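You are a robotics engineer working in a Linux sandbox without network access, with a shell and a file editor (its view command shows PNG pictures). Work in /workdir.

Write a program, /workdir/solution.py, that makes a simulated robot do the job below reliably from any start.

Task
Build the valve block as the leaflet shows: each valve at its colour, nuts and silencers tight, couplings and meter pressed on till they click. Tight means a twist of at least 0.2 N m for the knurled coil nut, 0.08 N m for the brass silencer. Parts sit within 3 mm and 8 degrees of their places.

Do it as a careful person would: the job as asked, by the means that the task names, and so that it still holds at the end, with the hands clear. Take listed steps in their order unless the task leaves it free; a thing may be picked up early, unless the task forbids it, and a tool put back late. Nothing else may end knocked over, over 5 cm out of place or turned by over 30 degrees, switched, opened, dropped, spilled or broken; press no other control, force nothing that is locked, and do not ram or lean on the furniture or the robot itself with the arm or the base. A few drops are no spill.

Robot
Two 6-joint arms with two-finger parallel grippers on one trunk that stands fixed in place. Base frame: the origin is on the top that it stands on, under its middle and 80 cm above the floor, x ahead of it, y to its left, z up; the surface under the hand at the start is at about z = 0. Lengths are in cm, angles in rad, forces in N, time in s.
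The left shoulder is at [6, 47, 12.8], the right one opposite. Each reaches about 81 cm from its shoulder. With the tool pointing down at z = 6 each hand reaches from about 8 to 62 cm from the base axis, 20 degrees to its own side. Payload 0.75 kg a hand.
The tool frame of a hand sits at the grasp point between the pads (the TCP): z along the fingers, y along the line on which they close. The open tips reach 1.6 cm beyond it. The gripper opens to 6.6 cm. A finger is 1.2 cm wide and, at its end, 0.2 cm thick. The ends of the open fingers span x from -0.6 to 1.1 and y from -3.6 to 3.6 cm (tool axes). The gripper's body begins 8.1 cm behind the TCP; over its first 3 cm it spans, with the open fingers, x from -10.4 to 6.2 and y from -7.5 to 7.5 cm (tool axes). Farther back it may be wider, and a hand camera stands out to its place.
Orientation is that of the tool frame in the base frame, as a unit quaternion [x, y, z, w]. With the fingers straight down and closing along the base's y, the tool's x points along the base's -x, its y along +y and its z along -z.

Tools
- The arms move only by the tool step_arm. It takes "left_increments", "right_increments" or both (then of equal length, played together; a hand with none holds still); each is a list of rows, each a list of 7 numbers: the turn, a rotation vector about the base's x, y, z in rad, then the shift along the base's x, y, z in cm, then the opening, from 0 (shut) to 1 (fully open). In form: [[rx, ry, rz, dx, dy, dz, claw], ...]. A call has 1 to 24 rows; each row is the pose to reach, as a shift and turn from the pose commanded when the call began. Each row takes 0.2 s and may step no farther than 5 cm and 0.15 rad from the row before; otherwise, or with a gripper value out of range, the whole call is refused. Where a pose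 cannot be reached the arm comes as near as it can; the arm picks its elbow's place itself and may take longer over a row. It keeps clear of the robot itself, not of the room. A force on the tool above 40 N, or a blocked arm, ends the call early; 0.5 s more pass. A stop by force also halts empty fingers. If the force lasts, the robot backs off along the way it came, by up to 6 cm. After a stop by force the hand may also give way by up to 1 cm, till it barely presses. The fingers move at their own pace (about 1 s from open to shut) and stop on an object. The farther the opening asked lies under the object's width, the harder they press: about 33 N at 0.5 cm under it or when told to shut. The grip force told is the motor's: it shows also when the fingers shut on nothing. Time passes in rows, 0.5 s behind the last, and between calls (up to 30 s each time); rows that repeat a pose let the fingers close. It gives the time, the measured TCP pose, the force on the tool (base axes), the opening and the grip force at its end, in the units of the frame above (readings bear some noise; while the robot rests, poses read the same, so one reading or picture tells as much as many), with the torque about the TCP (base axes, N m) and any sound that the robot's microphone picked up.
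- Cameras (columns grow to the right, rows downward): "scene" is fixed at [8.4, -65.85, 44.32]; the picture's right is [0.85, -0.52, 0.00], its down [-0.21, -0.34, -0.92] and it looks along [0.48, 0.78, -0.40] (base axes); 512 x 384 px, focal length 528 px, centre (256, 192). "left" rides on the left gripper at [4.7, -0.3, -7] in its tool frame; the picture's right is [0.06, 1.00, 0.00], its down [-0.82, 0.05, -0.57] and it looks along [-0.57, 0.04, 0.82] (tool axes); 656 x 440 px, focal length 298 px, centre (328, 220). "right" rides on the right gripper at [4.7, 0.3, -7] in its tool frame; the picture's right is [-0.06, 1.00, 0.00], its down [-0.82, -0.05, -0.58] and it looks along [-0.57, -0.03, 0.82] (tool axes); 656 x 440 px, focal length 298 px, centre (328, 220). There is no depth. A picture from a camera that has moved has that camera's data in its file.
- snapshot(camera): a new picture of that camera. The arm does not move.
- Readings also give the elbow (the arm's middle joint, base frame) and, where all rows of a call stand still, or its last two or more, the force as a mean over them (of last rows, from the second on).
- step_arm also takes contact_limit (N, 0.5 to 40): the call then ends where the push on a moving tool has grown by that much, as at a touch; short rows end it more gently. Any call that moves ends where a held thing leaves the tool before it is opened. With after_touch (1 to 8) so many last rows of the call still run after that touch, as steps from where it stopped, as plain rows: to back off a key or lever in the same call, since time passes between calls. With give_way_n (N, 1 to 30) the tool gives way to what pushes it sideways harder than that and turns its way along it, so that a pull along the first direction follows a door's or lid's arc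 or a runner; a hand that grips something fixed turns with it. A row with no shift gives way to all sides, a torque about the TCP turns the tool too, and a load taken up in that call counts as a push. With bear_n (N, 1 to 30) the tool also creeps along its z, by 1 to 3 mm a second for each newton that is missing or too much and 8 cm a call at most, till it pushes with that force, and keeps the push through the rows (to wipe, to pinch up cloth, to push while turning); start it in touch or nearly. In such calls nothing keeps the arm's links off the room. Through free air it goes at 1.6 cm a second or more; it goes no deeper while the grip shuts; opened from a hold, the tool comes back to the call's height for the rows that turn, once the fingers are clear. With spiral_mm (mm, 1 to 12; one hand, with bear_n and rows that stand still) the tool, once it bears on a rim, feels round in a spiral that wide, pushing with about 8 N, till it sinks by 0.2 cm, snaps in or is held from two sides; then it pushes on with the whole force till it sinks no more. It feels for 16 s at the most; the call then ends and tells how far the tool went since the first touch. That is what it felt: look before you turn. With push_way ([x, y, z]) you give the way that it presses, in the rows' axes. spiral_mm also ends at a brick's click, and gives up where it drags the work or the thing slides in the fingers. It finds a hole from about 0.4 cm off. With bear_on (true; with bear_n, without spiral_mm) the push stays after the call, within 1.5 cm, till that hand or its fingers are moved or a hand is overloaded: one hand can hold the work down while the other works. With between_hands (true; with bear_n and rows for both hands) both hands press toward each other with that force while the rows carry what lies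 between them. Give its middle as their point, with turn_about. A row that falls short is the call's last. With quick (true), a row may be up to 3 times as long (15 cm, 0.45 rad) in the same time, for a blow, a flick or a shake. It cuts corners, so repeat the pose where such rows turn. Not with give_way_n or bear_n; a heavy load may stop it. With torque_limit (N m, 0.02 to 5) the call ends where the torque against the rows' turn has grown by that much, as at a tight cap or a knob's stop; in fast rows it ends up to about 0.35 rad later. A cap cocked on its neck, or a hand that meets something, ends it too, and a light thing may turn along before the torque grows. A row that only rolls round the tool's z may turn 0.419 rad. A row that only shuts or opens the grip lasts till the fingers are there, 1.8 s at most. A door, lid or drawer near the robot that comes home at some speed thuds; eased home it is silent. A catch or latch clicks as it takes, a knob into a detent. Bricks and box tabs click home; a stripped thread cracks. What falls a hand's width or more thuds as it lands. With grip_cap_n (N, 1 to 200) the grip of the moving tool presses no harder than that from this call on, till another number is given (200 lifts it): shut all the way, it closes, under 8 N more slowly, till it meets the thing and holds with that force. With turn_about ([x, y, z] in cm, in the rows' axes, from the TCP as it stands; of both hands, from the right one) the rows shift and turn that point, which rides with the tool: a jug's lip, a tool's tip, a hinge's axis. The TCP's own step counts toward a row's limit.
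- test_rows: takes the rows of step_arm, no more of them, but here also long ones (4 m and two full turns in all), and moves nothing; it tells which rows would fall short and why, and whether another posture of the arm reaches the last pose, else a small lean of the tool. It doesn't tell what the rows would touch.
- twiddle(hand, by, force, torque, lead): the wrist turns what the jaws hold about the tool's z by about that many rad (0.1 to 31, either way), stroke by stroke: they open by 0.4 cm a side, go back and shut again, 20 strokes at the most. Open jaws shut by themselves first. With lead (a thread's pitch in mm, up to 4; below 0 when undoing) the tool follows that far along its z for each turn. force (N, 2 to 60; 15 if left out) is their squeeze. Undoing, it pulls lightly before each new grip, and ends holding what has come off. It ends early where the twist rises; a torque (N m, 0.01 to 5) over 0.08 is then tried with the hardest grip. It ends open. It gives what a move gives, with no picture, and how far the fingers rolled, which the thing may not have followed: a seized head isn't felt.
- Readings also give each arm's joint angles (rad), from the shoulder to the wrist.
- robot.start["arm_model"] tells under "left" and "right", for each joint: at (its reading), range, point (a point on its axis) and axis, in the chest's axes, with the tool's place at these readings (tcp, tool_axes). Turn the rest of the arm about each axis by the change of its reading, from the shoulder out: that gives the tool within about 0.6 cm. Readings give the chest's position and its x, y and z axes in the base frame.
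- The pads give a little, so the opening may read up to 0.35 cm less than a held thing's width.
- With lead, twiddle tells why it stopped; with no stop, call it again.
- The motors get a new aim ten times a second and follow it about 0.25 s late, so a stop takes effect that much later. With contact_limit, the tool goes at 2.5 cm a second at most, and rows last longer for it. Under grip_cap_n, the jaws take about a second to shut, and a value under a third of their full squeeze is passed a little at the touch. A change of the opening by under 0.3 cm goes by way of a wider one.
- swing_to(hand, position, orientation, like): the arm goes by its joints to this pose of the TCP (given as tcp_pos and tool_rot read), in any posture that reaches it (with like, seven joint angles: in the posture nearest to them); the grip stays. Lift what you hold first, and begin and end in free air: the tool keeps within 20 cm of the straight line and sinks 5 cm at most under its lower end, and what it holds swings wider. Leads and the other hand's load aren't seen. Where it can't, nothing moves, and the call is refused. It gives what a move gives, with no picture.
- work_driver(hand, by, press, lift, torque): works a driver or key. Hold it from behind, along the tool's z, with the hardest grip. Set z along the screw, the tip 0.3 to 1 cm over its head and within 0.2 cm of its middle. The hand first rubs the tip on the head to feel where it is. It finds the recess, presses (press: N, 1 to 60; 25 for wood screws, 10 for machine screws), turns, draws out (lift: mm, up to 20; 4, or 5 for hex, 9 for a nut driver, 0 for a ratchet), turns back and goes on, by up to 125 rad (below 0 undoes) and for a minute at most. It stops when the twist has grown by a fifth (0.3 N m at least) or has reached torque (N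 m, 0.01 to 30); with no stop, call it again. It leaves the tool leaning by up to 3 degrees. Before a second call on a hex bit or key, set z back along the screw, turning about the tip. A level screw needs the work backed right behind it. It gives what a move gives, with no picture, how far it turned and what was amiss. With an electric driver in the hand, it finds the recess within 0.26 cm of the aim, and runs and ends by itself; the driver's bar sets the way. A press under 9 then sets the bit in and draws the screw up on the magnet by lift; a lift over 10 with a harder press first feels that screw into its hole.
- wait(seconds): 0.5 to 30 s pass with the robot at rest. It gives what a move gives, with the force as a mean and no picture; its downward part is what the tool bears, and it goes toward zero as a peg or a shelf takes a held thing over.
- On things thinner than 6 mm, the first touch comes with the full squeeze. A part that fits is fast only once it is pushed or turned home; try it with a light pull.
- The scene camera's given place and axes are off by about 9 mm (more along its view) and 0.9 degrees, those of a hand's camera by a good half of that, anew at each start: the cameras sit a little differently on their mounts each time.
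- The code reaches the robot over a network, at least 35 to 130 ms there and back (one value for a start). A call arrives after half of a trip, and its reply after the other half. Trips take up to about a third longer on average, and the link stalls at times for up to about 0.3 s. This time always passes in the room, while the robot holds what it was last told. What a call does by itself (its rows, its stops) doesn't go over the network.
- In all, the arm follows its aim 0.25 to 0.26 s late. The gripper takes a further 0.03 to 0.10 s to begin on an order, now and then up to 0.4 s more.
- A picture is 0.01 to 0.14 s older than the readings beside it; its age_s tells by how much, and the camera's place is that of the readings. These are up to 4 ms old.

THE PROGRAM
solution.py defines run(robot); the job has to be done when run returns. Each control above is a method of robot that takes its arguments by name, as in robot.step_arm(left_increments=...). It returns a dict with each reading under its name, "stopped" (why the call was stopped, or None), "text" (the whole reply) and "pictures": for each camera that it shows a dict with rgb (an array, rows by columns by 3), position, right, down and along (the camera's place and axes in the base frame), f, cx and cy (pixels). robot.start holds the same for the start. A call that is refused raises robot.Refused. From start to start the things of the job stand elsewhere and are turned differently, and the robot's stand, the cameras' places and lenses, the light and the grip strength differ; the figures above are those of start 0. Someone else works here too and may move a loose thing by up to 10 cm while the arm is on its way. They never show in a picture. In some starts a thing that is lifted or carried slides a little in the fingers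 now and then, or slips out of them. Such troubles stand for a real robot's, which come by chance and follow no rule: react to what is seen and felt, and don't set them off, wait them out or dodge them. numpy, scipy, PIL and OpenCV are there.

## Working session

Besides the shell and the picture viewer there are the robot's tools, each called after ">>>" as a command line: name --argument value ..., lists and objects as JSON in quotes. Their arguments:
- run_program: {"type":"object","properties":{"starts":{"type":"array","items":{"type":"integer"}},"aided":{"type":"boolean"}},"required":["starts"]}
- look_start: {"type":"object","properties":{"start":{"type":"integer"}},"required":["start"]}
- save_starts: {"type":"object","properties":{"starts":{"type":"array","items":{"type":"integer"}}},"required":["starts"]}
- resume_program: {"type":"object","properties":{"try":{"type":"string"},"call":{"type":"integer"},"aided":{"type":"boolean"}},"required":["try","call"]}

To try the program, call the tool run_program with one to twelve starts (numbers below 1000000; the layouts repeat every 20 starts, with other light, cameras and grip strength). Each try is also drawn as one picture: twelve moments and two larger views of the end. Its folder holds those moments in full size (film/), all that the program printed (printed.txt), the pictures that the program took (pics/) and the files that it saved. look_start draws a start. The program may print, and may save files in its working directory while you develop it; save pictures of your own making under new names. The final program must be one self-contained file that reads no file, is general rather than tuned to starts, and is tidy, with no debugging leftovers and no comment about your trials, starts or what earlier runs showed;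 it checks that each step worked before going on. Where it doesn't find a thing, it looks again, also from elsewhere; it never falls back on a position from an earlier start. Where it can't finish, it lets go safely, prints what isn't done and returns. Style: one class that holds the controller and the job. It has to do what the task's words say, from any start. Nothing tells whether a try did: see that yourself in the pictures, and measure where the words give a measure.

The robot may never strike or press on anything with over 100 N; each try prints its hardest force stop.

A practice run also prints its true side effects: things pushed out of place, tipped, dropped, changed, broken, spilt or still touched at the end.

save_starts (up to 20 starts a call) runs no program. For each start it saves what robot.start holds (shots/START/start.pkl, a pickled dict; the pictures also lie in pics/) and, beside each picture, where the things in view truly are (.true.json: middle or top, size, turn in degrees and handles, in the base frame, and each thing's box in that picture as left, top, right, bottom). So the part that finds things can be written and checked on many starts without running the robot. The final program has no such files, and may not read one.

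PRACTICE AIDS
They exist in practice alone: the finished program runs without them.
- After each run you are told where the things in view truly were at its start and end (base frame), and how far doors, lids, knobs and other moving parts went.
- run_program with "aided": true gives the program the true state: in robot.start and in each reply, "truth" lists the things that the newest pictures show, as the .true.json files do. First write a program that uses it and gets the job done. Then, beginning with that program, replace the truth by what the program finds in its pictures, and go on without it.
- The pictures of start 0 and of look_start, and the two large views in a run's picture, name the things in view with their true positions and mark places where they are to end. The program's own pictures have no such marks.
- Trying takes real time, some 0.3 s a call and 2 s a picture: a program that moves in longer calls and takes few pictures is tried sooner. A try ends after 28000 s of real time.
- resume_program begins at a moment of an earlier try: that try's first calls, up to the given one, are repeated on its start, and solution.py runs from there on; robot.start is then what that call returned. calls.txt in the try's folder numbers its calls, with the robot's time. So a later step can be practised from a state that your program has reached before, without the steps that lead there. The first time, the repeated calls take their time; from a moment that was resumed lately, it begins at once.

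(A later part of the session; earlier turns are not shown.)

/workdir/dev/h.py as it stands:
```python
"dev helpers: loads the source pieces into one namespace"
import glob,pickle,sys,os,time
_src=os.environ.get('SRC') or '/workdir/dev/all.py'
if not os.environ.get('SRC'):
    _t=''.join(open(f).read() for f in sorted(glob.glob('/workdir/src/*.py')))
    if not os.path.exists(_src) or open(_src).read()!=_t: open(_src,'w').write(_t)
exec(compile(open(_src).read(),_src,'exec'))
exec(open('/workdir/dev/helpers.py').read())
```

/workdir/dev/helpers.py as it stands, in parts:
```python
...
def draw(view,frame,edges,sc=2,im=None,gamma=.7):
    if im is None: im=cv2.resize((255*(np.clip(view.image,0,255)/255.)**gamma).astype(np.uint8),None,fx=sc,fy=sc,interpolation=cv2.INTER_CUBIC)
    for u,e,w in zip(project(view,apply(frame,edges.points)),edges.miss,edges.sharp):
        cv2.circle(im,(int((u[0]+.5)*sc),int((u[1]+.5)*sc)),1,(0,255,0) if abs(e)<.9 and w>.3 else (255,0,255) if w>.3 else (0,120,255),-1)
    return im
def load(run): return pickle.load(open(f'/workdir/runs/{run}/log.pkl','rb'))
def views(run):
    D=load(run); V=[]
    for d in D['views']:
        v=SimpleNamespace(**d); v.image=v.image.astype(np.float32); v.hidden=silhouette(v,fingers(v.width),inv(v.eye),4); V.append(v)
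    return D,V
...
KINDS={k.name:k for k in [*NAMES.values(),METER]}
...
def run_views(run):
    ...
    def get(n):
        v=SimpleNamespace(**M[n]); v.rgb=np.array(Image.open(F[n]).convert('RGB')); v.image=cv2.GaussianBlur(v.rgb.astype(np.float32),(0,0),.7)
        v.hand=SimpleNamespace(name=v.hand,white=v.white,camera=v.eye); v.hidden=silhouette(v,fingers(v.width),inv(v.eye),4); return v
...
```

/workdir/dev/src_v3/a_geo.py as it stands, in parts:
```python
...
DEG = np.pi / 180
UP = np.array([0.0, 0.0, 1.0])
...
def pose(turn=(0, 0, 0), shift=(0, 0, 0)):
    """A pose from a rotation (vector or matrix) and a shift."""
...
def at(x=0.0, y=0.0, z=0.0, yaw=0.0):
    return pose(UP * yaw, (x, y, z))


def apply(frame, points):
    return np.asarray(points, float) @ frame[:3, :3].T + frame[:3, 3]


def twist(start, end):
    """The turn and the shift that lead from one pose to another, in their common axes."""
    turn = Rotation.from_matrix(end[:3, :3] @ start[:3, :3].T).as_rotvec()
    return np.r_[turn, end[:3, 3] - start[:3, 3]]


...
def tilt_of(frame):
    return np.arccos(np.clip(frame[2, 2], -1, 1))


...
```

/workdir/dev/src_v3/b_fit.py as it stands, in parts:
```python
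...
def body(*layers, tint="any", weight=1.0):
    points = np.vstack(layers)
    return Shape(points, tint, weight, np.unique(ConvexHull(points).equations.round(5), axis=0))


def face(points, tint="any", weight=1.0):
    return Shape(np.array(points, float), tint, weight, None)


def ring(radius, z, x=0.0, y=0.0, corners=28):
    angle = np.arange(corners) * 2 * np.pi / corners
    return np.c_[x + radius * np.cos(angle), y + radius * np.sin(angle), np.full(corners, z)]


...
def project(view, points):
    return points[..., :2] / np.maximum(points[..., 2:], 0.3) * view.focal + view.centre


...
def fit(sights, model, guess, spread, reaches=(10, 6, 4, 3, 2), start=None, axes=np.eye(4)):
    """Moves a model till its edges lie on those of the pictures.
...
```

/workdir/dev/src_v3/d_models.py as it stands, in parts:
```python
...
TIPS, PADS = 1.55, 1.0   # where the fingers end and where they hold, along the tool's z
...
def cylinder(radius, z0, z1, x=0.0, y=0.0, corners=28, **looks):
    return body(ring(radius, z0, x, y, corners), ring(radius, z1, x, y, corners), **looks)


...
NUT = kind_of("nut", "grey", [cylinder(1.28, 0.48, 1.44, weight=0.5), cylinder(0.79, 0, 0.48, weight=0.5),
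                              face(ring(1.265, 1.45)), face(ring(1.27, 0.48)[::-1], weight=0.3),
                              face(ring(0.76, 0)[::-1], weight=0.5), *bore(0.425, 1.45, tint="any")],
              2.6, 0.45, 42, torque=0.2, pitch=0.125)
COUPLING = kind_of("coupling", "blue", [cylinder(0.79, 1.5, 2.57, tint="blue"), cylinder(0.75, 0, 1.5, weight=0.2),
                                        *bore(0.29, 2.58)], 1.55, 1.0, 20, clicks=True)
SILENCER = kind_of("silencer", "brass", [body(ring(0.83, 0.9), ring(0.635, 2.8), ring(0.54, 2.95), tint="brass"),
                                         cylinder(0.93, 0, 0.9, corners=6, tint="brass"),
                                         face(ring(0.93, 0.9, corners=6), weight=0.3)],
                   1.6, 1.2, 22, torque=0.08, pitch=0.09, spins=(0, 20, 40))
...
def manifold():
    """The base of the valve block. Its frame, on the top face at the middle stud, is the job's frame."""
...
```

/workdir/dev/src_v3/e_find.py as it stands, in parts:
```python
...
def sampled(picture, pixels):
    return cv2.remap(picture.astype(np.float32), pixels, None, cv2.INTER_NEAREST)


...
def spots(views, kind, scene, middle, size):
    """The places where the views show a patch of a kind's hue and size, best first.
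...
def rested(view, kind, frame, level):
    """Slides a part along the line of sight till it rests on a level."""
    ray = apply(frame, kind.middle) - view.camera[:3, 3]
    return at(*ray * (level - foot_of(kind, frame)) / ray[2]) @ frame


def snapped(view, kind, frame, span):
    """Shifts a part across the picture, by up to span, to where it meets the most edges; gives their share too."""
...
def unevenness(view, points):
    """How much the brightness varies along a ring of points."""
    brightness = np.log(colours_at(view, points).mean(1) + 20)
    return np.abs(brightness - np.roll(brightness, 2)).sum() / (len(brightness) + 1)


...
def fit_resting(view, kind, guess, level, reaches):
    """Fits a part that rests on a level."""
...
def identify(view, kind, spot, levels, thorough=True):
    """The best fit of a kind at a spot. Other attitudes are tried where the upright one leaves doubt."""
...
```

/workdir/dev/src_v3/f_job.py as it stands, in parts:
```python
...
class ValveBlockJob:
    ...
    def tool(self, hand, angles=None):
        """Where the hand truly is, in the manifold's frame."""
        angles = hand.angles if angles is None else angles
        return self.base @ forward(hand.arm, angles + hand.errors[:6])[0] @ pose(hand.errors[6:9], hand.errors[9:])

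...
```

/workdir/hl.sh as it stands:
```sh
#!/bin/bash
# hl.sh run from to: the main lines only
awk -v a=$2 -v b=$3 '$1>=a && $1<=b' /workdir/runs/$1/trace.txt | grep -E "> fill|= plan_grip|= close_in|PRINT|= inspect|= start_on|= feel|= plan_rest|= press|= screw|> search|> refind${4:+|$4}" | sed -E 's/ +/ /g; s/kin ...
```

```bash
cd /workdir; cat > tools/hold.py <<'E'
exec(open('/workdir/dev/h.py').read())
import collections
out=[]
for d in sorted(glob.glob('runs/018_*')):
    run=d.split('/')[-1]; G=run_views(run)
    for n,m in G.meta.items():
        if not m['tag'].endswith('watch') or not m['held']: continue
        kind=KINDS[m['held'][0]]; held=m['held'][1]
        if kind.name not in('silencer','coupling','nut','meter'): continue
        if tilt_of(m['tool']@pose((0,np.pi,0)))>4*DEG or held[2,2]>-np.cos(3*DEG): continue
        P=m['tool']@held; c=apply(inv(m['base'])@P,kind.middle); key=kind.name
        T=[t for t in m['truth'] or [] if key in t['name']]
        if not T: continue
        t=min(T,key=lambda t:norm(t['centre']-c))
        if norm(t['centre']-c)>2: continue
        view=G(n); fixed=.002
        spin = 0.02 if not kind.round or len(kind.spins) > 1 else fixed / 4
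        sight, axes = [(view, inv(view.eye), view.hidden)], pose(held[:3, :3].T, kind.middle)
        def rated(turn, across, along, start):
            f = fit(sight, kind.model, held, [fixed / 4, turn, spin, across, 0.1, along], (14, 8, 4, 3, 2), start @ held, axes)
            return f.score,twist(held,f.pose)[1]/DEG
        a=[rated(fixed/4,.3,fixed,np.eye(4))]+[rated(fixed/4,fixed,.3,at(z=s)) for s in(0,.45)]
        b=[rated(.1,.3,.3,pose((0, lean * DEG, 0), UP * (PADS + 0.2)) @ at(z=-PADS)) for lean in(0,-14,14)]
        out.append((run,n,kind.name,m['tag'],t['tilt'],a,b))
pickle.dump(out,open('/tmp/hold.pkl','wb'))
for run,n,k,tag,tt,a,b in out:
    A=max(a[0][0],a[1][0]-.03,a[2][0]-.03); B=max([x for x in b if abs(x[1])>3] or [(0,0)])
    if tt>=5 or B[0]-A>.05: print(run[-3:],n,k,tag.split('/')[0],'true',tt,'straight %.2f tilted %.2f at %.0f'%(A,*B))
print(collections.Counter(o[2] for o in out))
E
time python tools/hold.py
```

```text
302 518 nut start_on_peg true 1 straight 0.49 tilted 0.59 at -22
303 965 coupling feel_for_peg true 20 straight 0.28 tilted 0.46 at 16
303 1159 coupling align true 48 straight 0.17 tilted 0.00 at 0
303 1163 coupling align true 49 straight 0.25 tilted 0.43 at -9
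303 1242 coupling align true 40 straight 0.41 tilted 0.35 at -10
303 1246 coupling align true 65 straight 0.29 tilted 0.49 at 7
305 680 nut feel_for_peg true 30 straight 0.41 tilted 0.00 at 0
305 687 nut align true 31 straight 0.39 tilted 0.00 at 0
305 691 nut feel_for_peg true 30 straight 0.42 tilted 0.00 at 0
306 730 nut put_down true 3 straight 0.55 tilted 0.80 at 5
306 1035 coupling align true 0 straight 0.42 tilted 0.61 at -3
308 374 nut feel_for_peg true 14 straight 0.30 tilted 0.79 at 12
308 584 nut put_down true 4 straight 0.65 tilted 0.85 at 6
310 1040 nut start_on_peg true 177 straight 0.40 tilted 0.58 at 5
310 1150 coupling start_on_peg true 1 straight 0.51 tilted 0.62 at 4
310 1177 coupling align true 1 straight 0.57 tilted 0.68 at 4
310 1327 silencer start_on_peg true 2 straight 0.12 tilted 0.25 at -4
312 992 silencer start_on_peg true 0 straight 0.35 tilted 0.52 at -21
312 1007 silencer start_on_peg true 1 straight 0.39 tilted 0.55 at -21
312 1026 silencer start_on_peg true 1 straight 0.36 tilted 0.55 at -22
312 1043 silencer start_on_peg true 1 straight 0.38 tilted 0.53 at -21
312 1058 silencer start_on_peg true 1 straight 0.39 tilted 0.49 at -22
312 1079 silencer start_on_peg true 1 straight 0.38 tilted 0.56 at -21
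312 1094 silencer start_on_peg true 0 straight 0.35 tilted 0.52 at -21
312 1116 silencer start_on_peg true 1 straight 0.38 tilted 0.48 at -21
312 1132 silencer start_on_peg true 1 straight 0.36 tilted 0.53 at -22
312 1149 silencer start_on_peg true 1 straight 0.37 tilted 0.53 at -21
312 1165 silencer start_on_peg true 1 straight 0.41 tilted 0.54 at -21
312 1180 silencer start_on_peg true 1 straight 0.33 tilted 0.51 at -21
312 1195 silencer start_on_peg true 1 straight 0.36 tilted 0.50 at -21
312 1210 silencer start_on_peg true 1 straight 0.36 tilted 0.49 at -21
312 1237 silencer start_on_peg true 1 straight 0.39 tilted 0.51 at -20
312 1252 silencer start_on_peg true 1 straight 0.40 tilted 0.53 at -21
312 1273 silencer start_on_peg true 1 straight 0.38 tilted 0.57 at -21
312 1290 silencer start_on_peg true 1 straight 0.34 tilted 0.51 at -21
312 1305 silencer start_on_peg true 1 straight 0.35 tilted 0.52 at -21
312 1320 silencer start_on_peg true 1 straight 0.35 tilted 0.52 at -20
312 1340 silencer start_on_peg true 1 straight 0.39 tilted 0.55 at -20
312 1367 silencer start_on_peg true 1 straight 0.43 tilted 0.53 at -20
312 1382 silencer start_on_peg true 1 straight 0.35 tilted 0.51 at -21
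312 1401 silencer start_on_peg true 1 straight 0.39 tilted 0.54 at -21
312 1421 silencer start_on_peg true 1 straight 0.35 tilted 0.53 at -21
312 1438 silencer start_on_peg true 0 straight 0.35 tilted 0.51 at -21
312 1454 silencer start_on_peg true 1 straight 0.37 tilted 0.53 at -21
313 1273 coupling feel_for_peg true 28 straight 0.41 tilted 0.73 at 22
315 1286 silencer start_on_peg true 1 straight 0.31 tilted 0.45 at -20
315 1307 silencer start_on_peg true 1 straight 0.34 tilted 0.47 at -21
315 1324 silencer start_on_peg true 0 straight 0.33 tilted 0.52 at -22
315 1344 silencer start_on_peg true 1 straight 0.35 tilted 0.53 at -21
315 1373 silencer start_on_peg true 1 straight 0.28 tilted 0.44 at -20
315 1388 silencer start_on_peg true 1 straight 0.29 tilted 0.45 at -21
315 1403 silencer start_on_peg true 1 straight 0.33 tilted 0.48 at -21
315 1420 silencer start_on_peg true 1 straight 0.30 tilted 0.50 at -21
315 1435 silencer start_on_peg true 1 straight 0.38 tilted 0.51 at -21
319 831 nut align true 1 straight 0.49 tilted 0.60 at -19
Counter({'nut': 127, 'coupling': 93, 'silencer': 52})
real	0m34.842s
user	0m34.122s
sys	0m0.503s
```

```bash
cd /workdir; cat > /tmp/z.py <<'E'
exec(open('/workdir/dev/h.py').read())
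ims=[]
O=pickle.load(open('/tmp/hold.pkl','rb'))
print([(o[0][-3:],o[1],round(o[5][0][0],2)) for o in O if o[2]=='silencer' and not o[0].endswith(('312','315'))])
for run,n in (('018_start312',992),('018_start315',1286),('018_start310',1327),('018_start311',[o[1] for o in O if o[2]=='silencer' and o[0].endswith('311')][0])):
    G=run_views(run); view=G(n); kind=KINDS[view.held[0]]; held=view.held[1]; fixed=.002
    sight, axes = [(view, inv(view.eye), view.hidden)], pose(held[:3, :3].T, kind.middle)
    raw=cv2.resize((255*(view.rgb/255.)**.7).astype(np.uint8),None,fx=4,fy=4,interpolation=cv2.INTER_CUBIC)
    c=(project(view,apply(inv(view.eye)@held,kind.middle))*4).astype(int)
    crop=lambda im:im[c[1]-200:c[1]+200,c[0]-160:c[0]+160]
    col=[crop(raw)]
    f = fit(sight, kind.model, held, [fixed / 4, fixed/4, .02, .3, 0.1, fixed], (14, 8, 4, 3, 2), held, axes)
    col.append(crop(draw(view,inv(view.eye)@f.pose,f.edges[0],4))); print(f.score,twist(held,f.pose),held[:3,3])
    ims.append(np.vstack(col))
cv2.imwrite('/tmp/a.png',np.hstack(ims)[...,::-1])
E
python /tmp/z.py
```

```text
[('300', 1410, np.float64(0.5)), ('300', 1413, np.float64(0.56)), ('300', 1416, np.float64(0.48)), ('302', 1106, np.float64(0.43)), ('302', 1109, np.float64(0.45)), ('302', 1111, np.float64(0.52)), ('302', 1115, np.float64(0.49)), ('308', 1206, np.float64(0.41)), ('308', 1209, np.float64(0.64)), ('308', 1212, np.float64(0.66)), ('310', 1327, np.float64(0.12)), ('310', 1330, np.float64(0.34)), ('310', 1333, np.float64(0.47))]Traceback (most recent call last):
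  File "/tmp/z.py", line 5, in <module>
    for run,n in (('018_start312',992),('018_start315',1286),('018_start310',1327),('018_start311',[o[1] for o in O if o[2]=='silencer' and o[0].endswith('311')][0])):
                                                                                                   ~~~~~~~~~~~~~~~~~~~~~~~~~~~~~~~~~~~~~~~~~~~~~~~~~~~~~~~~~~~~~~^^^
IndexError: list index out of range
```

View /tmp/a.png

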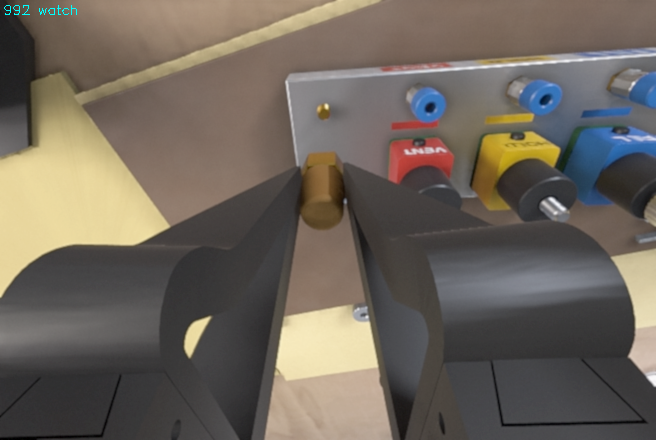

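```bash
cd /workdir; sed -i "s/,('018_start311',.*\[0\])):/,('018_start308',1212)):/" /tmp/z.py; python /tmp/z.py | tail -4
```

```text
0.3530402787610144 [ 0.    0.    0.    0.02  0.01 -0.  ] [-0.03 -0.    2.81]
0.3120139520428543 [-0.   -0.    0.   -0.04  0.01  0.  ] [0.08 0.   2.8 ]
0.12445775735669745 [ 0.    0.   -0.    0.03 -0.02 -0.  ] [ 0.13 -0.    2.63]
0.6603667126389925 [ 0.    0.   -0.   -0.01  0.   -0.  ] [ 0.02 -0.01  2.36]
```

View /tmp/a.png

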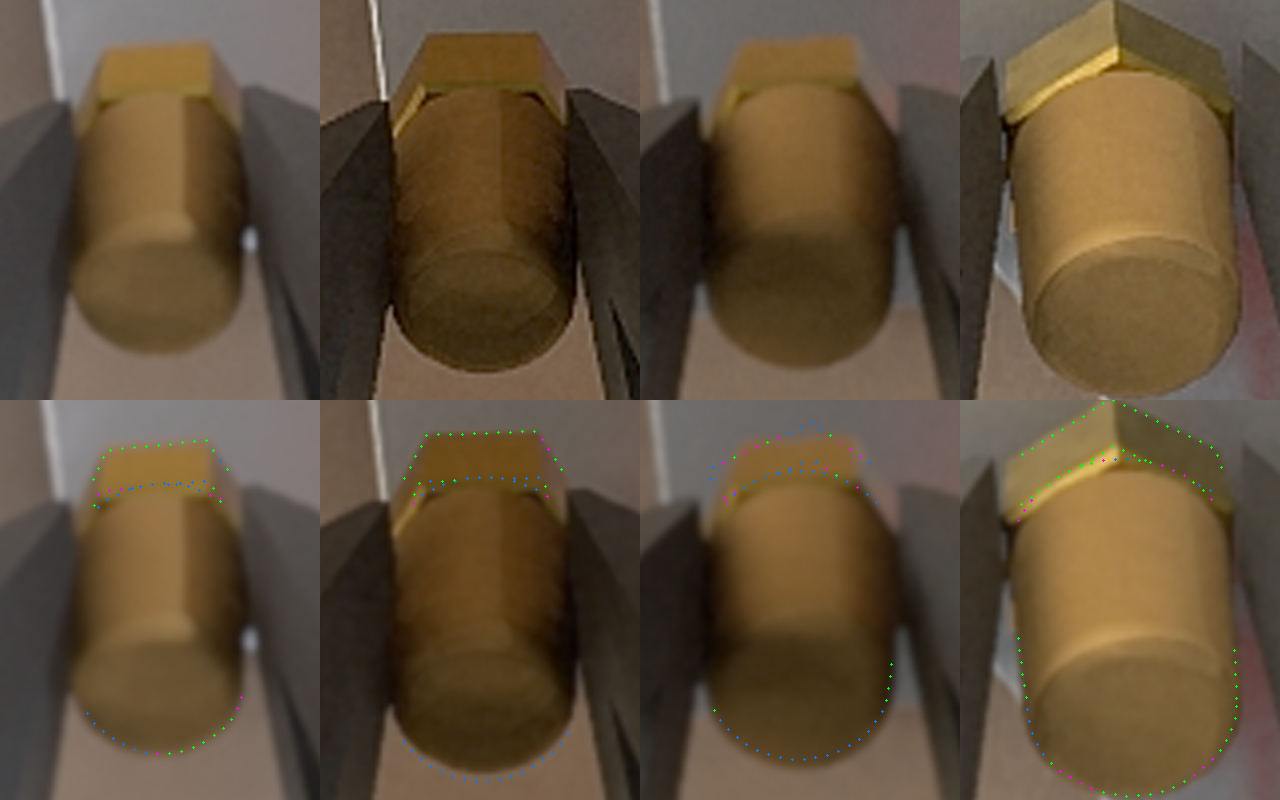

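```bash
cd /workdir; ./hl.sh 018_start310 960 1110 | head -50; grep -E "^ *(10[2-6][0-9]) .*held <" runs/018_start310/trace.txt | sed -E 's/ +/ /g' | cut -c1-170 | head
```

```text
 962 1386.0 = close_in {nut pose=<-0.06 0.00 1.89 y0 t0.0> w2.49} 
 963 1388.8 PRINT nut: it slipped out of the fingers
 969 1397.7 = inspect <0.00 -6.00 5.74 y-0 t0.0> 
 974 1402.3 = close_in {nut pose=<0.01 -0.00 1.88 y0 t0.0> w2.49} 
 975 1405.0 PRINT nut: it slipped out of the fingers
 981 1414.6 = inspect <0.00 -6.00 5.76 y0 t0.0> 
 984 1417.2 = close_in {nut pose=<0.06 0.00 1.87 y-0 t0.0> w2.49} 
 985 1421.3 PRINT nut: it slipped out of the fingers
 987 1424.9 PRINT nut fitted
 987 1424.9 > fill nut@(0, 0.0, 5.8)
 987 1424.9 > search nut
1013 1449.1 = plan_grip {cost=6.18 right grip=<-0.89 -0.00 1.46 y-180 t60.0> direct=False w2.60} 
1016 1462.5 = plan_grip {cost=6.23 right grip=<-0.89 0.02 1.46 y179 t60.0> direct=False w2.60} 
1020 1467.5 = close_in {nut pose=<-0.71 0.00 1.32 y179 t60.0> w2.43} 
1021 1469.4 = plan_rest <6.84 4.44 -2.14 y-179 t24.0> 
1029 1483.8 = plan_grip {cost=1.98 right grip=<0.03 -0.04 2.00 y-60 t0.0> direct=True w2.60} 
1032 1490.9 = plan_grip {cost=1.21 right grip=<-0.01 0.05 2.00 y105 t0.0> direct=True w2.60} 
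1037 1496.5 = close_in {nut pose=<0.14 0.00 2.01 y105 t0.0> w2.43} 
1049 1512.4 = feel_for_peg True 
1049 1512.4 = start_on_peg True 
1066 1528.9 PRINT nut: the fingers didn't get hold of it
1073 1542.9 > search nut
1098 1566.8 PRINT nut: no hand can get at it
1023 1474.3 held <-0.81 -0.00 2.00 y179 t56.1> part at <8.74 4.03 3.24 y180 t20.4> drift [ 0.37 -0.06 0.3 ] TRUE [40.7, -17.3, 8.9] y-109.0 t161 foot 3.20
1040 1503.5 held <-0.18 -0.01 2.62 y105 t4.6> part at <0.37 0.30 8.72 y-105 t5.6> drift [ 0.01 -0.08 0.02] TRUE [32.5, -20.6, 14.7] y128.0 t177 foot 9.30
1046 1508.4 held <-0.18 -0.02 2.62 y105 t4.6> part at <-0.09 -0.03 7.27 y-105 t0.2> drift [-0.01 -0.01 -0. ] TRUE [31.9, -20.8, 13.2] y129.0 t176 foot 7.80
1049 1512.4 held <-0.25 -0.02 2.62 y105 t4.6> part at <0.40 0.03 6.40 y-105 t0.7> drift [-0.01 -0.02 0. ] TRUE [32.3, -20.7, 12.3] y128.0 t179 foot 7.10
```

```bash
cd /workdir; cat > /tmp/v.py <<'E'
exec(open('/workdir/dev/h.py').read())
O=pickle.load(open('/tmp/hold.pkl','rb')); R={}
plain=lambda m:[s._replace(tint='any') for s in m]
V={'silencer':{'any':plain(SILENCER.model),
  'any2':[body(ring(0.8, 0.9), ring(0.635, 2.8), ring(0.54, 2.95)),cylinder(0.93, 0, 0.9, corners=6),face(ring(0.93, 0.9, corners=6), weight=0.3)]},
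   'coupling':{'any':plain(COUPLING.model)}}
for run,n,k,tag,tt,a,b in O:
    if k not in V or (k=='silencer' and run.endswith(('312','315')) and n%3): continue
    G=R.setdefault(run,run_views(run)); view=G(n); kind=KINDS[k]; held=view.held[1]; fixed=.002
    spin = 0.02 if len(kind.spins) > 1 else fixed / 4
    sight, axes = [(view, inv(view.eye), view.hidden)], pose(held[:3, :3].T, kind.middle)
    s=''
    A=max(a[0][0],a[1][0]-.03,a[2][0]-.03); B=max([x for x in b if abs(x[1])>3] or [(0,0)]); s+=' old %.2f %.2f@%3.0f'%(A,*B); show=k=='silencer' or tt>5 or B[0]>A
    for name,model in V[k].items():
        def rated(turn, across, along, start):
            f = fit(sight, model, held, [fixed / 4, turn, spin, across, 0.1, along], (14, 8, 4, 3, 2), start, axes)
            return f.score,twist(held,f.pose)[1]/DEG
        a=[rated(fixed/4,.3,fixed,held)]+[rated(fixed/4,fixed,.3,at(z=s)@held) for s in(0,.45)]
        b=[rated(.1,.3,.3,pose((0, lean * DEG, 0), UP * (PADS + 0.2)) @ at(z=-PADS)@held) for lean in(0,-14,14)]
        A=max(a[0][0],a[1][0]-.03,a[2][0]-.03); B=max([x for x in b if abs(x[1])>3] or [(0,0)]); s+=' | %s %.2f %.2f@%3.0f'%(name,A,*B); show|=B[0]>A
    if show: print(run[-3:],n,k[:3],'true',tt,s)
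E
python /tmp/v.py
```

```text
300 1410 sil true 1  old 0.50 0.41@-23 | any 0.84 0.58@ -7 | any2 0.82 0.58@ -3
300 1413 sil true 0  old 0.56 0.29@-10 | any 0.71 0.57@-10 | any2 0.69 0.59@ -4
300 1416 sil true 0  old 0.48 0.41@-22 | any 0.68 0.60@-10 | any2 0.68 0.60@ -3
302 1044 cou true 4  old 0.56 0.00@  0 | any 0.59 0.77@  4
302 1106 sil true 0  old 0.43 0.00@  0 | any 0.77 0.64@ -5 | any2 0.75 0.60@ -4
302 1109 sil true 0  old 0.45 0.00@  0 | any 0.61 0.56@ -4 | any2 0.61 0.00@  0
302 1111 sil true 0  old 0.52 0.00@  0 | any 0.62 0.58@ -4 | any2 0.59 0.00@  0
302 1115 sil true 0  old 0.49 0.00@  0 | any 0.65 0.63@ -4 | any2 0.63 0.64@ -3
303 965 cou true 20  old 0.28 0.46@ 16 | any 0.52 0.32@ 15
303 1159 cou true 48  old 0.17 0.00@  0 | any 0.42 0.45@ -3
303 1163 cou true 49  old 0.25 0.43@ -9 | any 0.44 0.44@ -3
303 1237 cou true 0  old 0.58 0.60@ -3 | any 0.69 0.00@  0
303 1242 cou true 40  old 0.41 0.35@-10 | any 0.38 0.60@-12
303 1246 cou true 65  old 0.29 0.49@  7 | any 0.34 0.44@ 10
306 1035 cou true 0  old 0.42 0.61@ -3 | any 0.65 0.33@ -4
308 1206 sil true 0  old 0.42 0.39@-18 | any 0.77 0.64@-11 | any2 0.77 0.68@ -6
308 1209 sil true 0  old 0.64 0.39@-10 | any 0.79 0.63@-12 | any2 0.78 0.60@-11
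308 1212 sil true 0  old 0.66 0.40@-19 | any 0.65 0.58@-11 | any2 0.68 0.57@-11
310 1150 cou true 1  old 0.51 0.62@  4 | any 0.65 0.62@  4
310 1177 cou true 1  old 0.57 0.68@  4 | any 0.63 0.30@-11
310 1327 sil true 2  old 0.12 0.25@ -4 | any 0.60 0.58@ -3 | any2 0.61 0.00@  0
310 1330 sil true 0  old 0.36 0.00@  0 | any 0.58 0.00@  0 | any2 0.60 0.00@  0
310 1333 sil true 0  old 0.47 0.00@  0 | any 0.60 0.57@ -4 | any2 0.61 0.00@  0
312 1026 sil true 1  old 0.36 0.55@-22 | any 0.70 0.00@  0 | any2 0.67 0.00@  0
312 1116 sil true 1  old 0.38 0.48@-21 | any 0.65 0.00@  0 | any2 0.64 0.00@  0
312 1149 sil true 1  old 0.37 0.53@-21 | any 0.66 0.47@ 10 | any2 0.66 0.45@ 10
312 1290 sil true 1  old 0.34 0.51@-21 | any 0.69 0.50@ 12 | any2 0.68 0.48@ 12
312 1305 sil true 1  old 0.35 0.52@-21 | any 0.67 0.49@ 13 | any2 0.67 0.46@ 13
312 1320 sil true 1  old 0.35 0.52@-20 | any 0.65 0.00@  0 | any2 0.67 0.00@  0
312 1401 sil true 1  old 0.39 0.54@-21 | any 0.72 0.00@  0 | any2 0.72 0.00@  0
313 1273 cou true 28  old 0.41 0.73@ 22 | any 0.42 0.44@ 13
315 1344 sil true 1  old 0.35 0.53@-21 | any 0.74 0.00@  0 | any2 0.77 0.00@  0
```

```bash
cd /workdir; grep -E "^ *(101[0-9]|102[0-9]|103[0-7]) .*(= sight_part|note|stock +nut|stock nut)" runs/018_start310/trace.txt | sed -E 's/ +/ /g' | cut -c1-170; python - <<'E'
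exec(open('/workdir/dev/h.py').read())
G=run_views('018_start310'); ims=[]
for n in [n for n in G.meta if 1014<=n<=1040]:
    v=G(n); T=[t for t in v.truth if 'nut' in t['name']]
    t=min(T,key=lambda t:norm(apply(v.base,t['centre'])-v.tool[:3,3])); print(n,v.tag,t['centre'],t['tilt'],t['yaw'])
    c=project(v,apply(inv(v.camera),apply(v.base,t['centre']))).astype(int).clip(70,[586,370])
    ims.append(cv2.resize((255*(v.rgb[c[1]-70:c[1]+70,c[0]-70:c[0]+70]/255.)**.7).astype(np.uint8),None,fx=2.2,fy=2.2,interpolation=cv2.INTER_CUBIC))
    cv2.putText(ims[-1],str(n),(5,20),0,.7,(0,255,255),2)
while len(ims)%4: ims.append(ims[0]*0)
cv2.imwrite('/tmp/a.png',np.vstack([np.hstack(ims[i:i+4]) for i in range(0,len(ims),4)])[...,::-1])
E
```

```text
1013 1449.1 = sight_part {pose=<19.75 5.85 -3.05 y-9 t5.6> score=0.63 count=41.00 level=-3.10 merit=0.30} 
1013 1449.1 = sight_part {pose=<6.33 26.70 -2.19 y2 t0.9> score=0.37 count=68.00 level=-2.20 merit=0.10} 
1013 1449.1 = sight_part {pose=<32.42 55.43 -4.49 y0 t0.8> score=0.31 count=29.00 level=-4.50 merit=0.07} 
1013 1449.1 = sight_part {pose=<13.41 21.17 -2.18 y-1 t2.2> score=0.27 count=53.50 level=-2.20 merit=0.07} 
1013 1449.1 = sight_part {pose=<11.97 36.56 -1.47 y-7 t3.8> score=0.35 count=50.00 level=-1.50 merit=0.09} 
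1013 1449.1 = sight_part {pose=<0.03 52.57 -4.50 y1 t0.5> score=0.23 count=49.00 level=-4.50 merit=0.06} 
1013 1449.1 = sight_part {pose=<8.71 -2.10 -2.19 y-3 t1.1> score=0.82 count=40.00 level=-2.20 merit=0.81} 
1013 1449.1 = sight_part {pose=<9.66 -13.15 -2.19 y-4 t1.1> score=0.69 count=39.40 level=-2.20 merit=0.69} 
1013 1449.1 = sight_part {pose=<8.32 -18.03 -3.10 y-1 t0.3> score=0.69 count=27.80 level=-3.10 merit=0.69} 
1013 1449.1 = sight_part {pose=<-6.28 56.01 -4.49 y-1 t1.0> score=0.20 count=29.60 level=-4.50 merit=0.03} 
1013 1449.1 = sight_part {pose=<5.25 56.84 -4.50 y-0 t0.4> score=0.28 count=34.20 level=-4.50 merit=0.06} 
1013 1449.1 = sight_part {pose=<-4.14 55.91 -4.50 y-0 t0.4> score=0.25 count=28.60 level=-4.50 merit=0.05} 
1013 1449.1 = sight_part {pose=<-0.90 56.18 -4.49 y0 t0.8> score=0.21 count=26.60 level=-4.50 merit=0.04} 
1013 1449.1 = sight_part {pose=<3.47 -17.96 -2.17 y2 t2.2> score=0.47 count=40.30 level=-2.20 merit=0.45} 
1013 1449.1 = sight_part {pose=<3.73 -13.27 -2.17 y23 t2.7> score=0.56 count=38.30 level=-2.20 merit=0.55} 
1013 1449.1 = sight_part {pose=<5.30 27.86 -2.17 y-8 t2.1> score=0.72 count=171.00 level=-2.20 merit=0.72} 
1013 1449.1 = sight_part {pose=<19.74 6.56 -3.07 y-2 t4.0> score=0.22 count=108.00 level=-3.10 merit=0.08} 
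1013 1449.1 = sight_part {pose=<20.61 5.87 -1.72 y177 t94.9> score=0.77 count=41.50 level=-3.10 merit=0.56} 
1013 1449.1 = sight_part {pose=<32.42 55.43 -4.49 y0 t0.8> score=0.31 count=29.00 level=-4.50 merit=0.07} 
1013 1449.1 = sight_part {pose=<13.41 21.17 -2.18 y-1 t2.2> score=0.27 count=53.50 level=-2.20 merit=0.07} 
1013 1449.1 = sight_part {pose=<11.97 36.56 -1.47 y-7 t3.8> score=0.35 count=50.00 level=-1.50 merit=0.09} 
1013 1449.1 = sight_part {pose=<-0.03 51.59 -1.50 y95 t104.9> score=0.44 count=32.40 level=-3.10 merit=0.15} 
1013 1449.1 = sight_part {pose=<3.47 -17.96 -2.17 y2 t2.2> score=0.47 count=40.30 level=-2.20 merit=0.45} 
1013 1449.1 = sight_part {pose=<3.73 -13.27 -2.17 y23 t2.7> score=0.56 count=38.30 level=-2.20 merit=0.55} 
1013 1449.1 = sight_part {pose=<3.47 -17.96 -2.17 y2 t2.2> score=0.47 count=40.30 level=-2.20 merit=0.45} 
1013 1449.1 stock nut <20.61 5.87 -1.72 y177 t94.9> 0.56 -3.1
1016 1462.5 = sight_part {pose=<20.35 5.82 -1.69 y177 t96.0> score=0.62 count=95.00 level=-3.10 merit=0.44} 
1019 1466.0 note close 0.46 <20.17 5.82 -1.69 y-178 t95.2>
1032 1490.9 = sight_part {pose=<6.79 4.38 -2.15 y19 t5.1> score=0.65 count=107.00 level=-2.20 merit=0.65} 
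1036 1495.0 note close 0.51 <6.76 4.27 -2.19 y24 t3.7>
1016 pick/look_again [52.3, -16.4, 2.7] 90 -95.0
1019 pick/close_in [52.3, -16.4, 2.7] 90 -95.0
1023 put_down/watch [40.7, -17.3, 8.9] 161 -109.0
1032 pick/look_again [38.9, -16.7, 3.0] 180 -109.0
1036 pick/close_in [38.9, -16.7, 3.0] 180 -109.0
1040 start_on_peg/watch [32.5, -20.6, 14.7] 177 128.0
```

View /tmp/a.png

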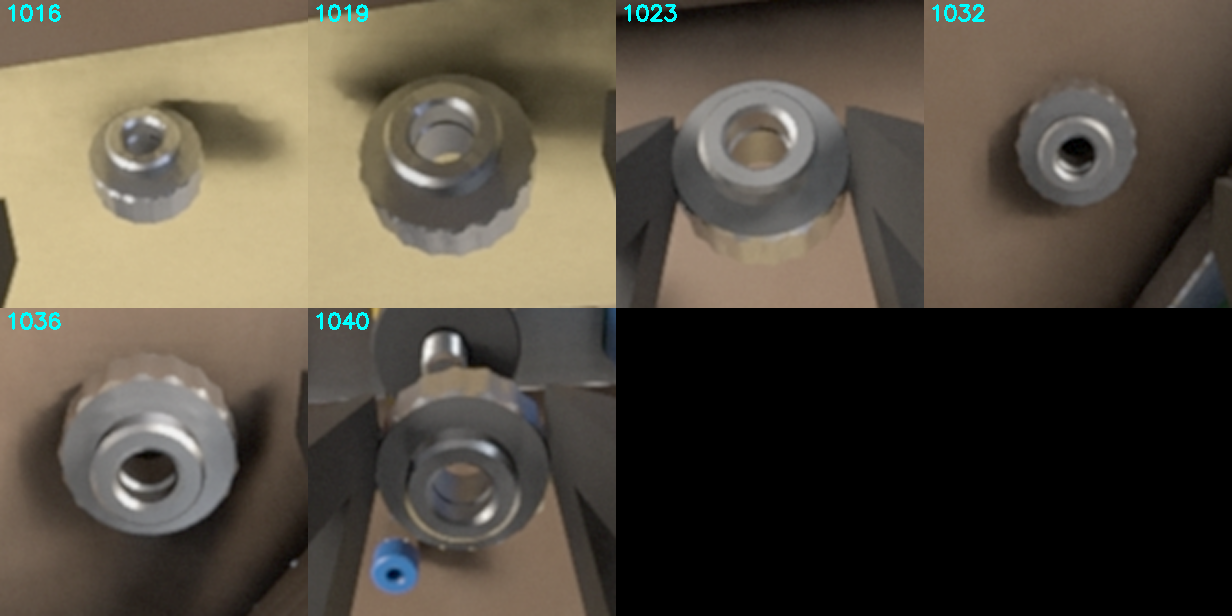

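```bash
cd /workdir; cat > tools/nut.py <<'E'
exec(open('/workdir/dev/h.py').read())
D=[]
for d in sorted(glob.glob('runs/01[678]_*')):
    run=d.split('/')[-1]
    if not os.path.exists(d+'/views.pkl'): continue
    G=run_views(run)
    for n,m in G.meta.items():
        if not m['tag'].endswith('look_again'): continue
        for t in m.get('truth') or []:
            if 'nut' not in t['name']: continue
            c=apply(m['base'],t['centre']); s=apply(inv(m['tool']),c)
            if abs(s[0])<3 and abs(s[1])<3 and 2<s[2]<9 and c[2]<2: D.append((run,n,c,t['tilt'],t['foot_top_z'][0]-4.5))
print(len(D),sorted(d[3] for d in D))
pickle.dump(D,open('/tmp/nuts.pkl','wb'))
E
python tools/nut.py; grep -n "def unevenness" -A4 src/e_find.py >/dev/null
```

```text
88 [0, 0, 0, 0, 0, 0, 0, 0, 0, 0, 0, 0, 0, 0, 0, 0, 0, 0, 0, 0, 0, 0, 0, 0, 0, 0, 0, 0, 0, 0, 0, 0, 0, 0, 0, 0, 0, 0, 0, 0, 0, 0, 0, 0, 0, 0, 0, 0, 0, 0, 0, 0, 0, 0, 0, 0, 0, 0, 0, 0, 0, 0, 0, 0, 0, 0, 0, 13, 13, 45, 48, 53, 90, 90, 90, 90, 90, 90, 90, 90, 90, 90, 90, 180, 180, 180, 180, 180]
```

```bash
cd /workdir; cat > tools/nut2.py <<'E'
exec(open('/workdir/dev/h.py').read())
D=pickle.load(open('/tmp/nuts.pkl','rb')); R={}
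def rough(view,frame):
    pts=np.array([ring(r,1.45) for r in np.arange(.62,1.13,.1)])
    px=project(view,apply(inv(view.camera)@frame,pts)).astype(np.float32)
    b=np.log(cv2.remap(view.image,px,None,cv2.INTER_LINEAR).mean(2)+20)
    ok=sampled(~view.hidden,px).all(0)
    return np.median(np.ptp(b,axis=0)[ok]) if ok.any() else 0
k=0
for run,n,c,tt,foot in D:
    k+=1
    if tt==0 and k%3: continue
    view=R.setdefault(run,run_views(run))(n)
    level=min((-2.2,-3.1,-4.5,0,-1.5),key=lambda l:abs(l-foot))
    sp=spots([view],NUT,manifold(),c,[9,9]); 
    if not len(sp): print(run,n,'no spot'); continue
    sp=min(sp,key=lambda s:norm((s-c)[:2]))
    f=identify(view,NUT,sp,[level]); s=''
    flip=f.pose@pose((np.pi,0,0),(0,0,1.92))
    g=max((fit_resting(view,NUT,snapped(view,NUT,rested(view,NUT,flip@pose(st*10*DEG),level),.45)[1],level,(5,3,2)) for st in np.r_[np.eye(3)[:2],-np.eye(3)[:2],np.zeros((1,3))]),key=lambda x:x.merit)
    for h in(f,g):
        ray=view.camera[:3,3]-h.pose[:3,3]; facing=h.pose[:3,2]@ray/norm(ray)
        s+=' | t%3.0f sc %.2f m %.2f facing %5.2f rough %.2f un %.2f'%(tilt_of(h.pose)/DEG,h.score,h.merit,facing,rough(view,h.pose),unevenness(view, apply(h.pose, ring(0.85, 1.45))))
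    print(run[-3:],n,'true %3d'%tt,s)
E
python tools/nut2.py
```

```text
rt0 512 true   0  | t  2 sc 0.82 m 0.75 facing  0.88 rough 0.04 un 0.02 | t168 sc 0.47 m 0.44 facing -0.93 rough 0.24 un 0.20
rt0 763 true   0  | t  3 sc 0.89 m 0.59 facing  0.94 rough 0.06 un 0.02 | t168 sc 0.49 m 0.33 facing -0.97 rough 0.21 un 0.15
200 143 true   0  | t  4 sc 0.88 m 0.83 facing  0.96 rough 0.06 un 0.02 | t165 sc 0.47 m 0.44 facing -0.99 rough 0.14 un 0.02
203 156 true  53  | t 70 sc 0.56 m 0.52 facing -0.13 rough 0.22 un 0.20 | t100 sc 0.46 m 0.38 facing  0.40 rough 0.53 un 0.35
210 173 true  90  | t 88 sc 0.68 m 0.56 facing -0.18 rough 0.19 un 0.09 | t 85 sc 0.58 m 0.45 facing  0.42 rough 0.25 un 0.16
210 175 true  90  | t 90 sc 0.70 m 0.60 facing -0.16 rough 0.17 un 0.12 | t 88 sc 0.57 m 0.37 facing  0.32 rough 0.17 un 0.15
212 232 true   0  | t  3 sc 0.84 m 0.84 facing  0.97 rough 0.02 un 0.01 | t168 sc 0.51 m 0.51 facing -1.00 rough 0.03 un 0.01
212 296 true   0  | t  3 sc 0.85 m 0.85 facing  0.97 rough 0.03 un 0.01 | t167 sc 0.52 m 0.51 facing -1.00 rough 0.03 un 0.01
213 137 true  90  | t 91 sc 0.73 m 0.64 facing  0.00 rough 0.11 un 0.12 | t 97 sc 0.62 m 0.35 facing -0.04 rough 0.12 un 0.17
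300 358 true   0  | t  3 sc 0.88 m 0.84 facing  0.96 rough 0.04 un 0.03 | t168 sc 0.47 m 0.46 facing -0.99 rough 0.15 un 0.03
300 762 true   0  | t  3 sc 0.83 m 0.83 facing  0.98 rough 0.03 un 0.01 | t171 sc 0.49 m 0.49 facing -0.99 rough 0.10 un 0.01
302 527 true   0  | t  3 sc 0.80 m 0.80 facing  0.96 rough 0.04 un 0.02 | t171 sc 0.44 m 0.44 facing -0.96 rough 0.08 un 0.10
303 313 true   0  | t  3 sc 0.82 m 0.82 facing  0.91 rough 0.03 un 0.01 | t177 sc 0.42 m 0.42 facing -0.85 rough 0.17 un 0.14
303 571 true   0  | t  3 sc 0.85 m 0.85 facing  0.98 rough 0.05 un 0.02 | t167 sc 0.53 m 0.53 facing -1.00 rough 0.05 un 0.02
303 668 true  48  | t 67 sc 0.58 m 0.51 facing -0.06 rough 0.24 un 0.20 | t105 sc 0.59 m 0.45 facing  0.28 rough 0.39 un 0.28
305 296 true   0  | t  2 sc 0.80 m 0.67 facing  0.73 rough 0.02 un 0.01 | t174 sc 0.47 m 0.40 facing -0.74 rough 0.09 un 0.19
305 639 true   0  | t  3 sc 0.83 m 0.79 facing  0.90 rough 0.02 un 0.01 | t168 sc 0.43 m 0.42 facing -0.95 rough 0.27 un 0.12
306 714 true  13  | t  8 sc 0.83 m 0.83 facing  0.96 rough 0.04 un 0.02 | t171 sc 0.49 m 0.49 facing -0.99 rough 0.05 un 0.02
308 336 true   0  | t  2 sc 0.80 m 0.68 facing  0.76 rough 0.02 un 0.01 | t176 sc 0.47 m 0.42 facing -0.76 rough 0.18 un 0.18
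308 577 true  13  | t  9 sc 0.86 m 0.85 facing  0.95 rough 0.02 un 0.01 | t175 sc 0.48 m 0.45 facing -0.99 rough 0.03 un 0.01
308 590 true   0  | t  3 sc 0.86 m 0.86 facing  0.97 rough 0.02 un 0.01 | t167 sc 0.51 m 0.51 facing -1.00 rough 0.03 un 0.01
310 740 true  90  | t 94 sc 0.65 m 0.50 facing  0.64 rough 0.26 un 0.12 | t 75 sc 0.53 m 0.42 facing -0.40 rough 0.13 un 0.12
310 757 true 180  | t178 sc 0.63 m 0.63 facing -0.96 rough 0.37 un 0.18 | t  9 sc 0.55 m 0.52 facing  0.96 rough 0.38 un 0.06
310 759 true 180  | t180 sc 0.66 m 0.57 facing -0.90 rough 0.36 un 0.32 | t  3 sc 0.66 m 0.52 facing  0.91 rough 0.42 un 0.07
310 778 true 180  | t178 sc 0.71 m 0.71 facing -0.98 rough 0.36 un 0.13 | t 11 sc 0.66 m 0.46 facing  0.97 rough 0.19 un 0.14
310 780 true 180  | t179 sc 0.55 m 0.55 facing -0.90 rough 0.36 un 0.34 | t  4 sc 0.52 m 0.43 facing  0.90 rough 0.41 un 0.08
310 798 true  90  | t 90 sc 0.66 m 0.61 facing  0.11 rough 0.16 un 0.12 | t 90 sc 0.43 m 0.33 facing -0.00 rough 0.35 un 0.32
310 800 true  90  | t 89 sc 0.76 m 0.57 facing  0.33 rough 0.24 un 0.10 | t 91 sc 0.48 m 0.26 facing -0.20 rough 0.41 un 0.28
310 1016 true  90  | t 93 sc 0.64 m 0.46 facing  0.78 rough 0.36 un 0.13 | t 88 sc 0.62 m 0.44 facing -0.75 rough 0.36 un 0.28
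310 1032 true 180  | t  4 sc 0.68 m 0.68 facing  0.96 rough 0.36 un 0.05 | t178 sc 0.68 m 0.68 facing -0.95 rough 0.39 un 0.20
311 908 true   0  | t  5 sc 0.71 m 0.66 facing  0.93 rough 0.05 un 0.02 | t174 sc 0.41 m 0.40 facing -0.96 rough 0.34 un 0.12
313 476 true   0  | t  3 sc 0.91 m 0.89 facing  0.96 rough 0.03 un 0.02 | t167 sc 0.48 m 0.46 facing -0.99 rough 0.15 un 0.02
313 694 true  90  | t 93 sc 0.70 m 0.59 facing  0.85 rough 0.43 un 0.24 | t 90 sc 0.65 m 0.56 facing -0.83 rough 0.34 un 0.18
313 732 true  90  | t 92 sc 0.73 m 0.60 facing  0.89 rough 0.47 un 0.18 | t 90 sc 0.75 m 0.60 facing -0.87 rough 0.41 un 0.19
313 734 true  90  | t 89 sc 0.73 m 0.55 facing -0.55 rough 0.14 un 0.11 | t 84 sc 0.66 m 0.48 facing  0.70 rough 0.31 un 0.25
313 736 true  90  | t 90 sc 0.76 m 0.63 facing -0.09 rough 0.17 un 0.08 | t 78 sc 0.56 m 0.43 facing  0.40 rough 0.37 un 0.22
313 964 true   0  | t  4 sc 0.77 m 0.70 facing  0.94 rough 0.02 un 0.01 | t176 sc 0.45 m 0.43 facing -0.94 rough 0.40 un 0.08
315 580 true   0  | t  2 sc 0.79 m 0.79 facing  0.95 rough 0.02 un 0.01 | t169 sc 0.45 m 0.45 facing -0.98 rough 0.12 un 0.05
315 760 true  45  | t 46 sc 0.79 m 0.59 facing  0.32 rough 0.03 un 0.01 | t131 sc 0.53 m 0.37 facing -0.21 rough 0.39 un 0.35
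315 802 true   0  | t  1 sc 0.80 m 0.79 facing  0.92 rough 0.04 un 0.01 | t168 sc 0.42 m 0.42 facing -0.96 rough 0.34 un 0.10
319 818 true   0  | t  8 sc 0.63 m 0.54 facing  0.90 rough 0.03 un 0.01 | t174 sc 0.39 m 0.36 facing -0.94 rough 0.42 un 0.13
```

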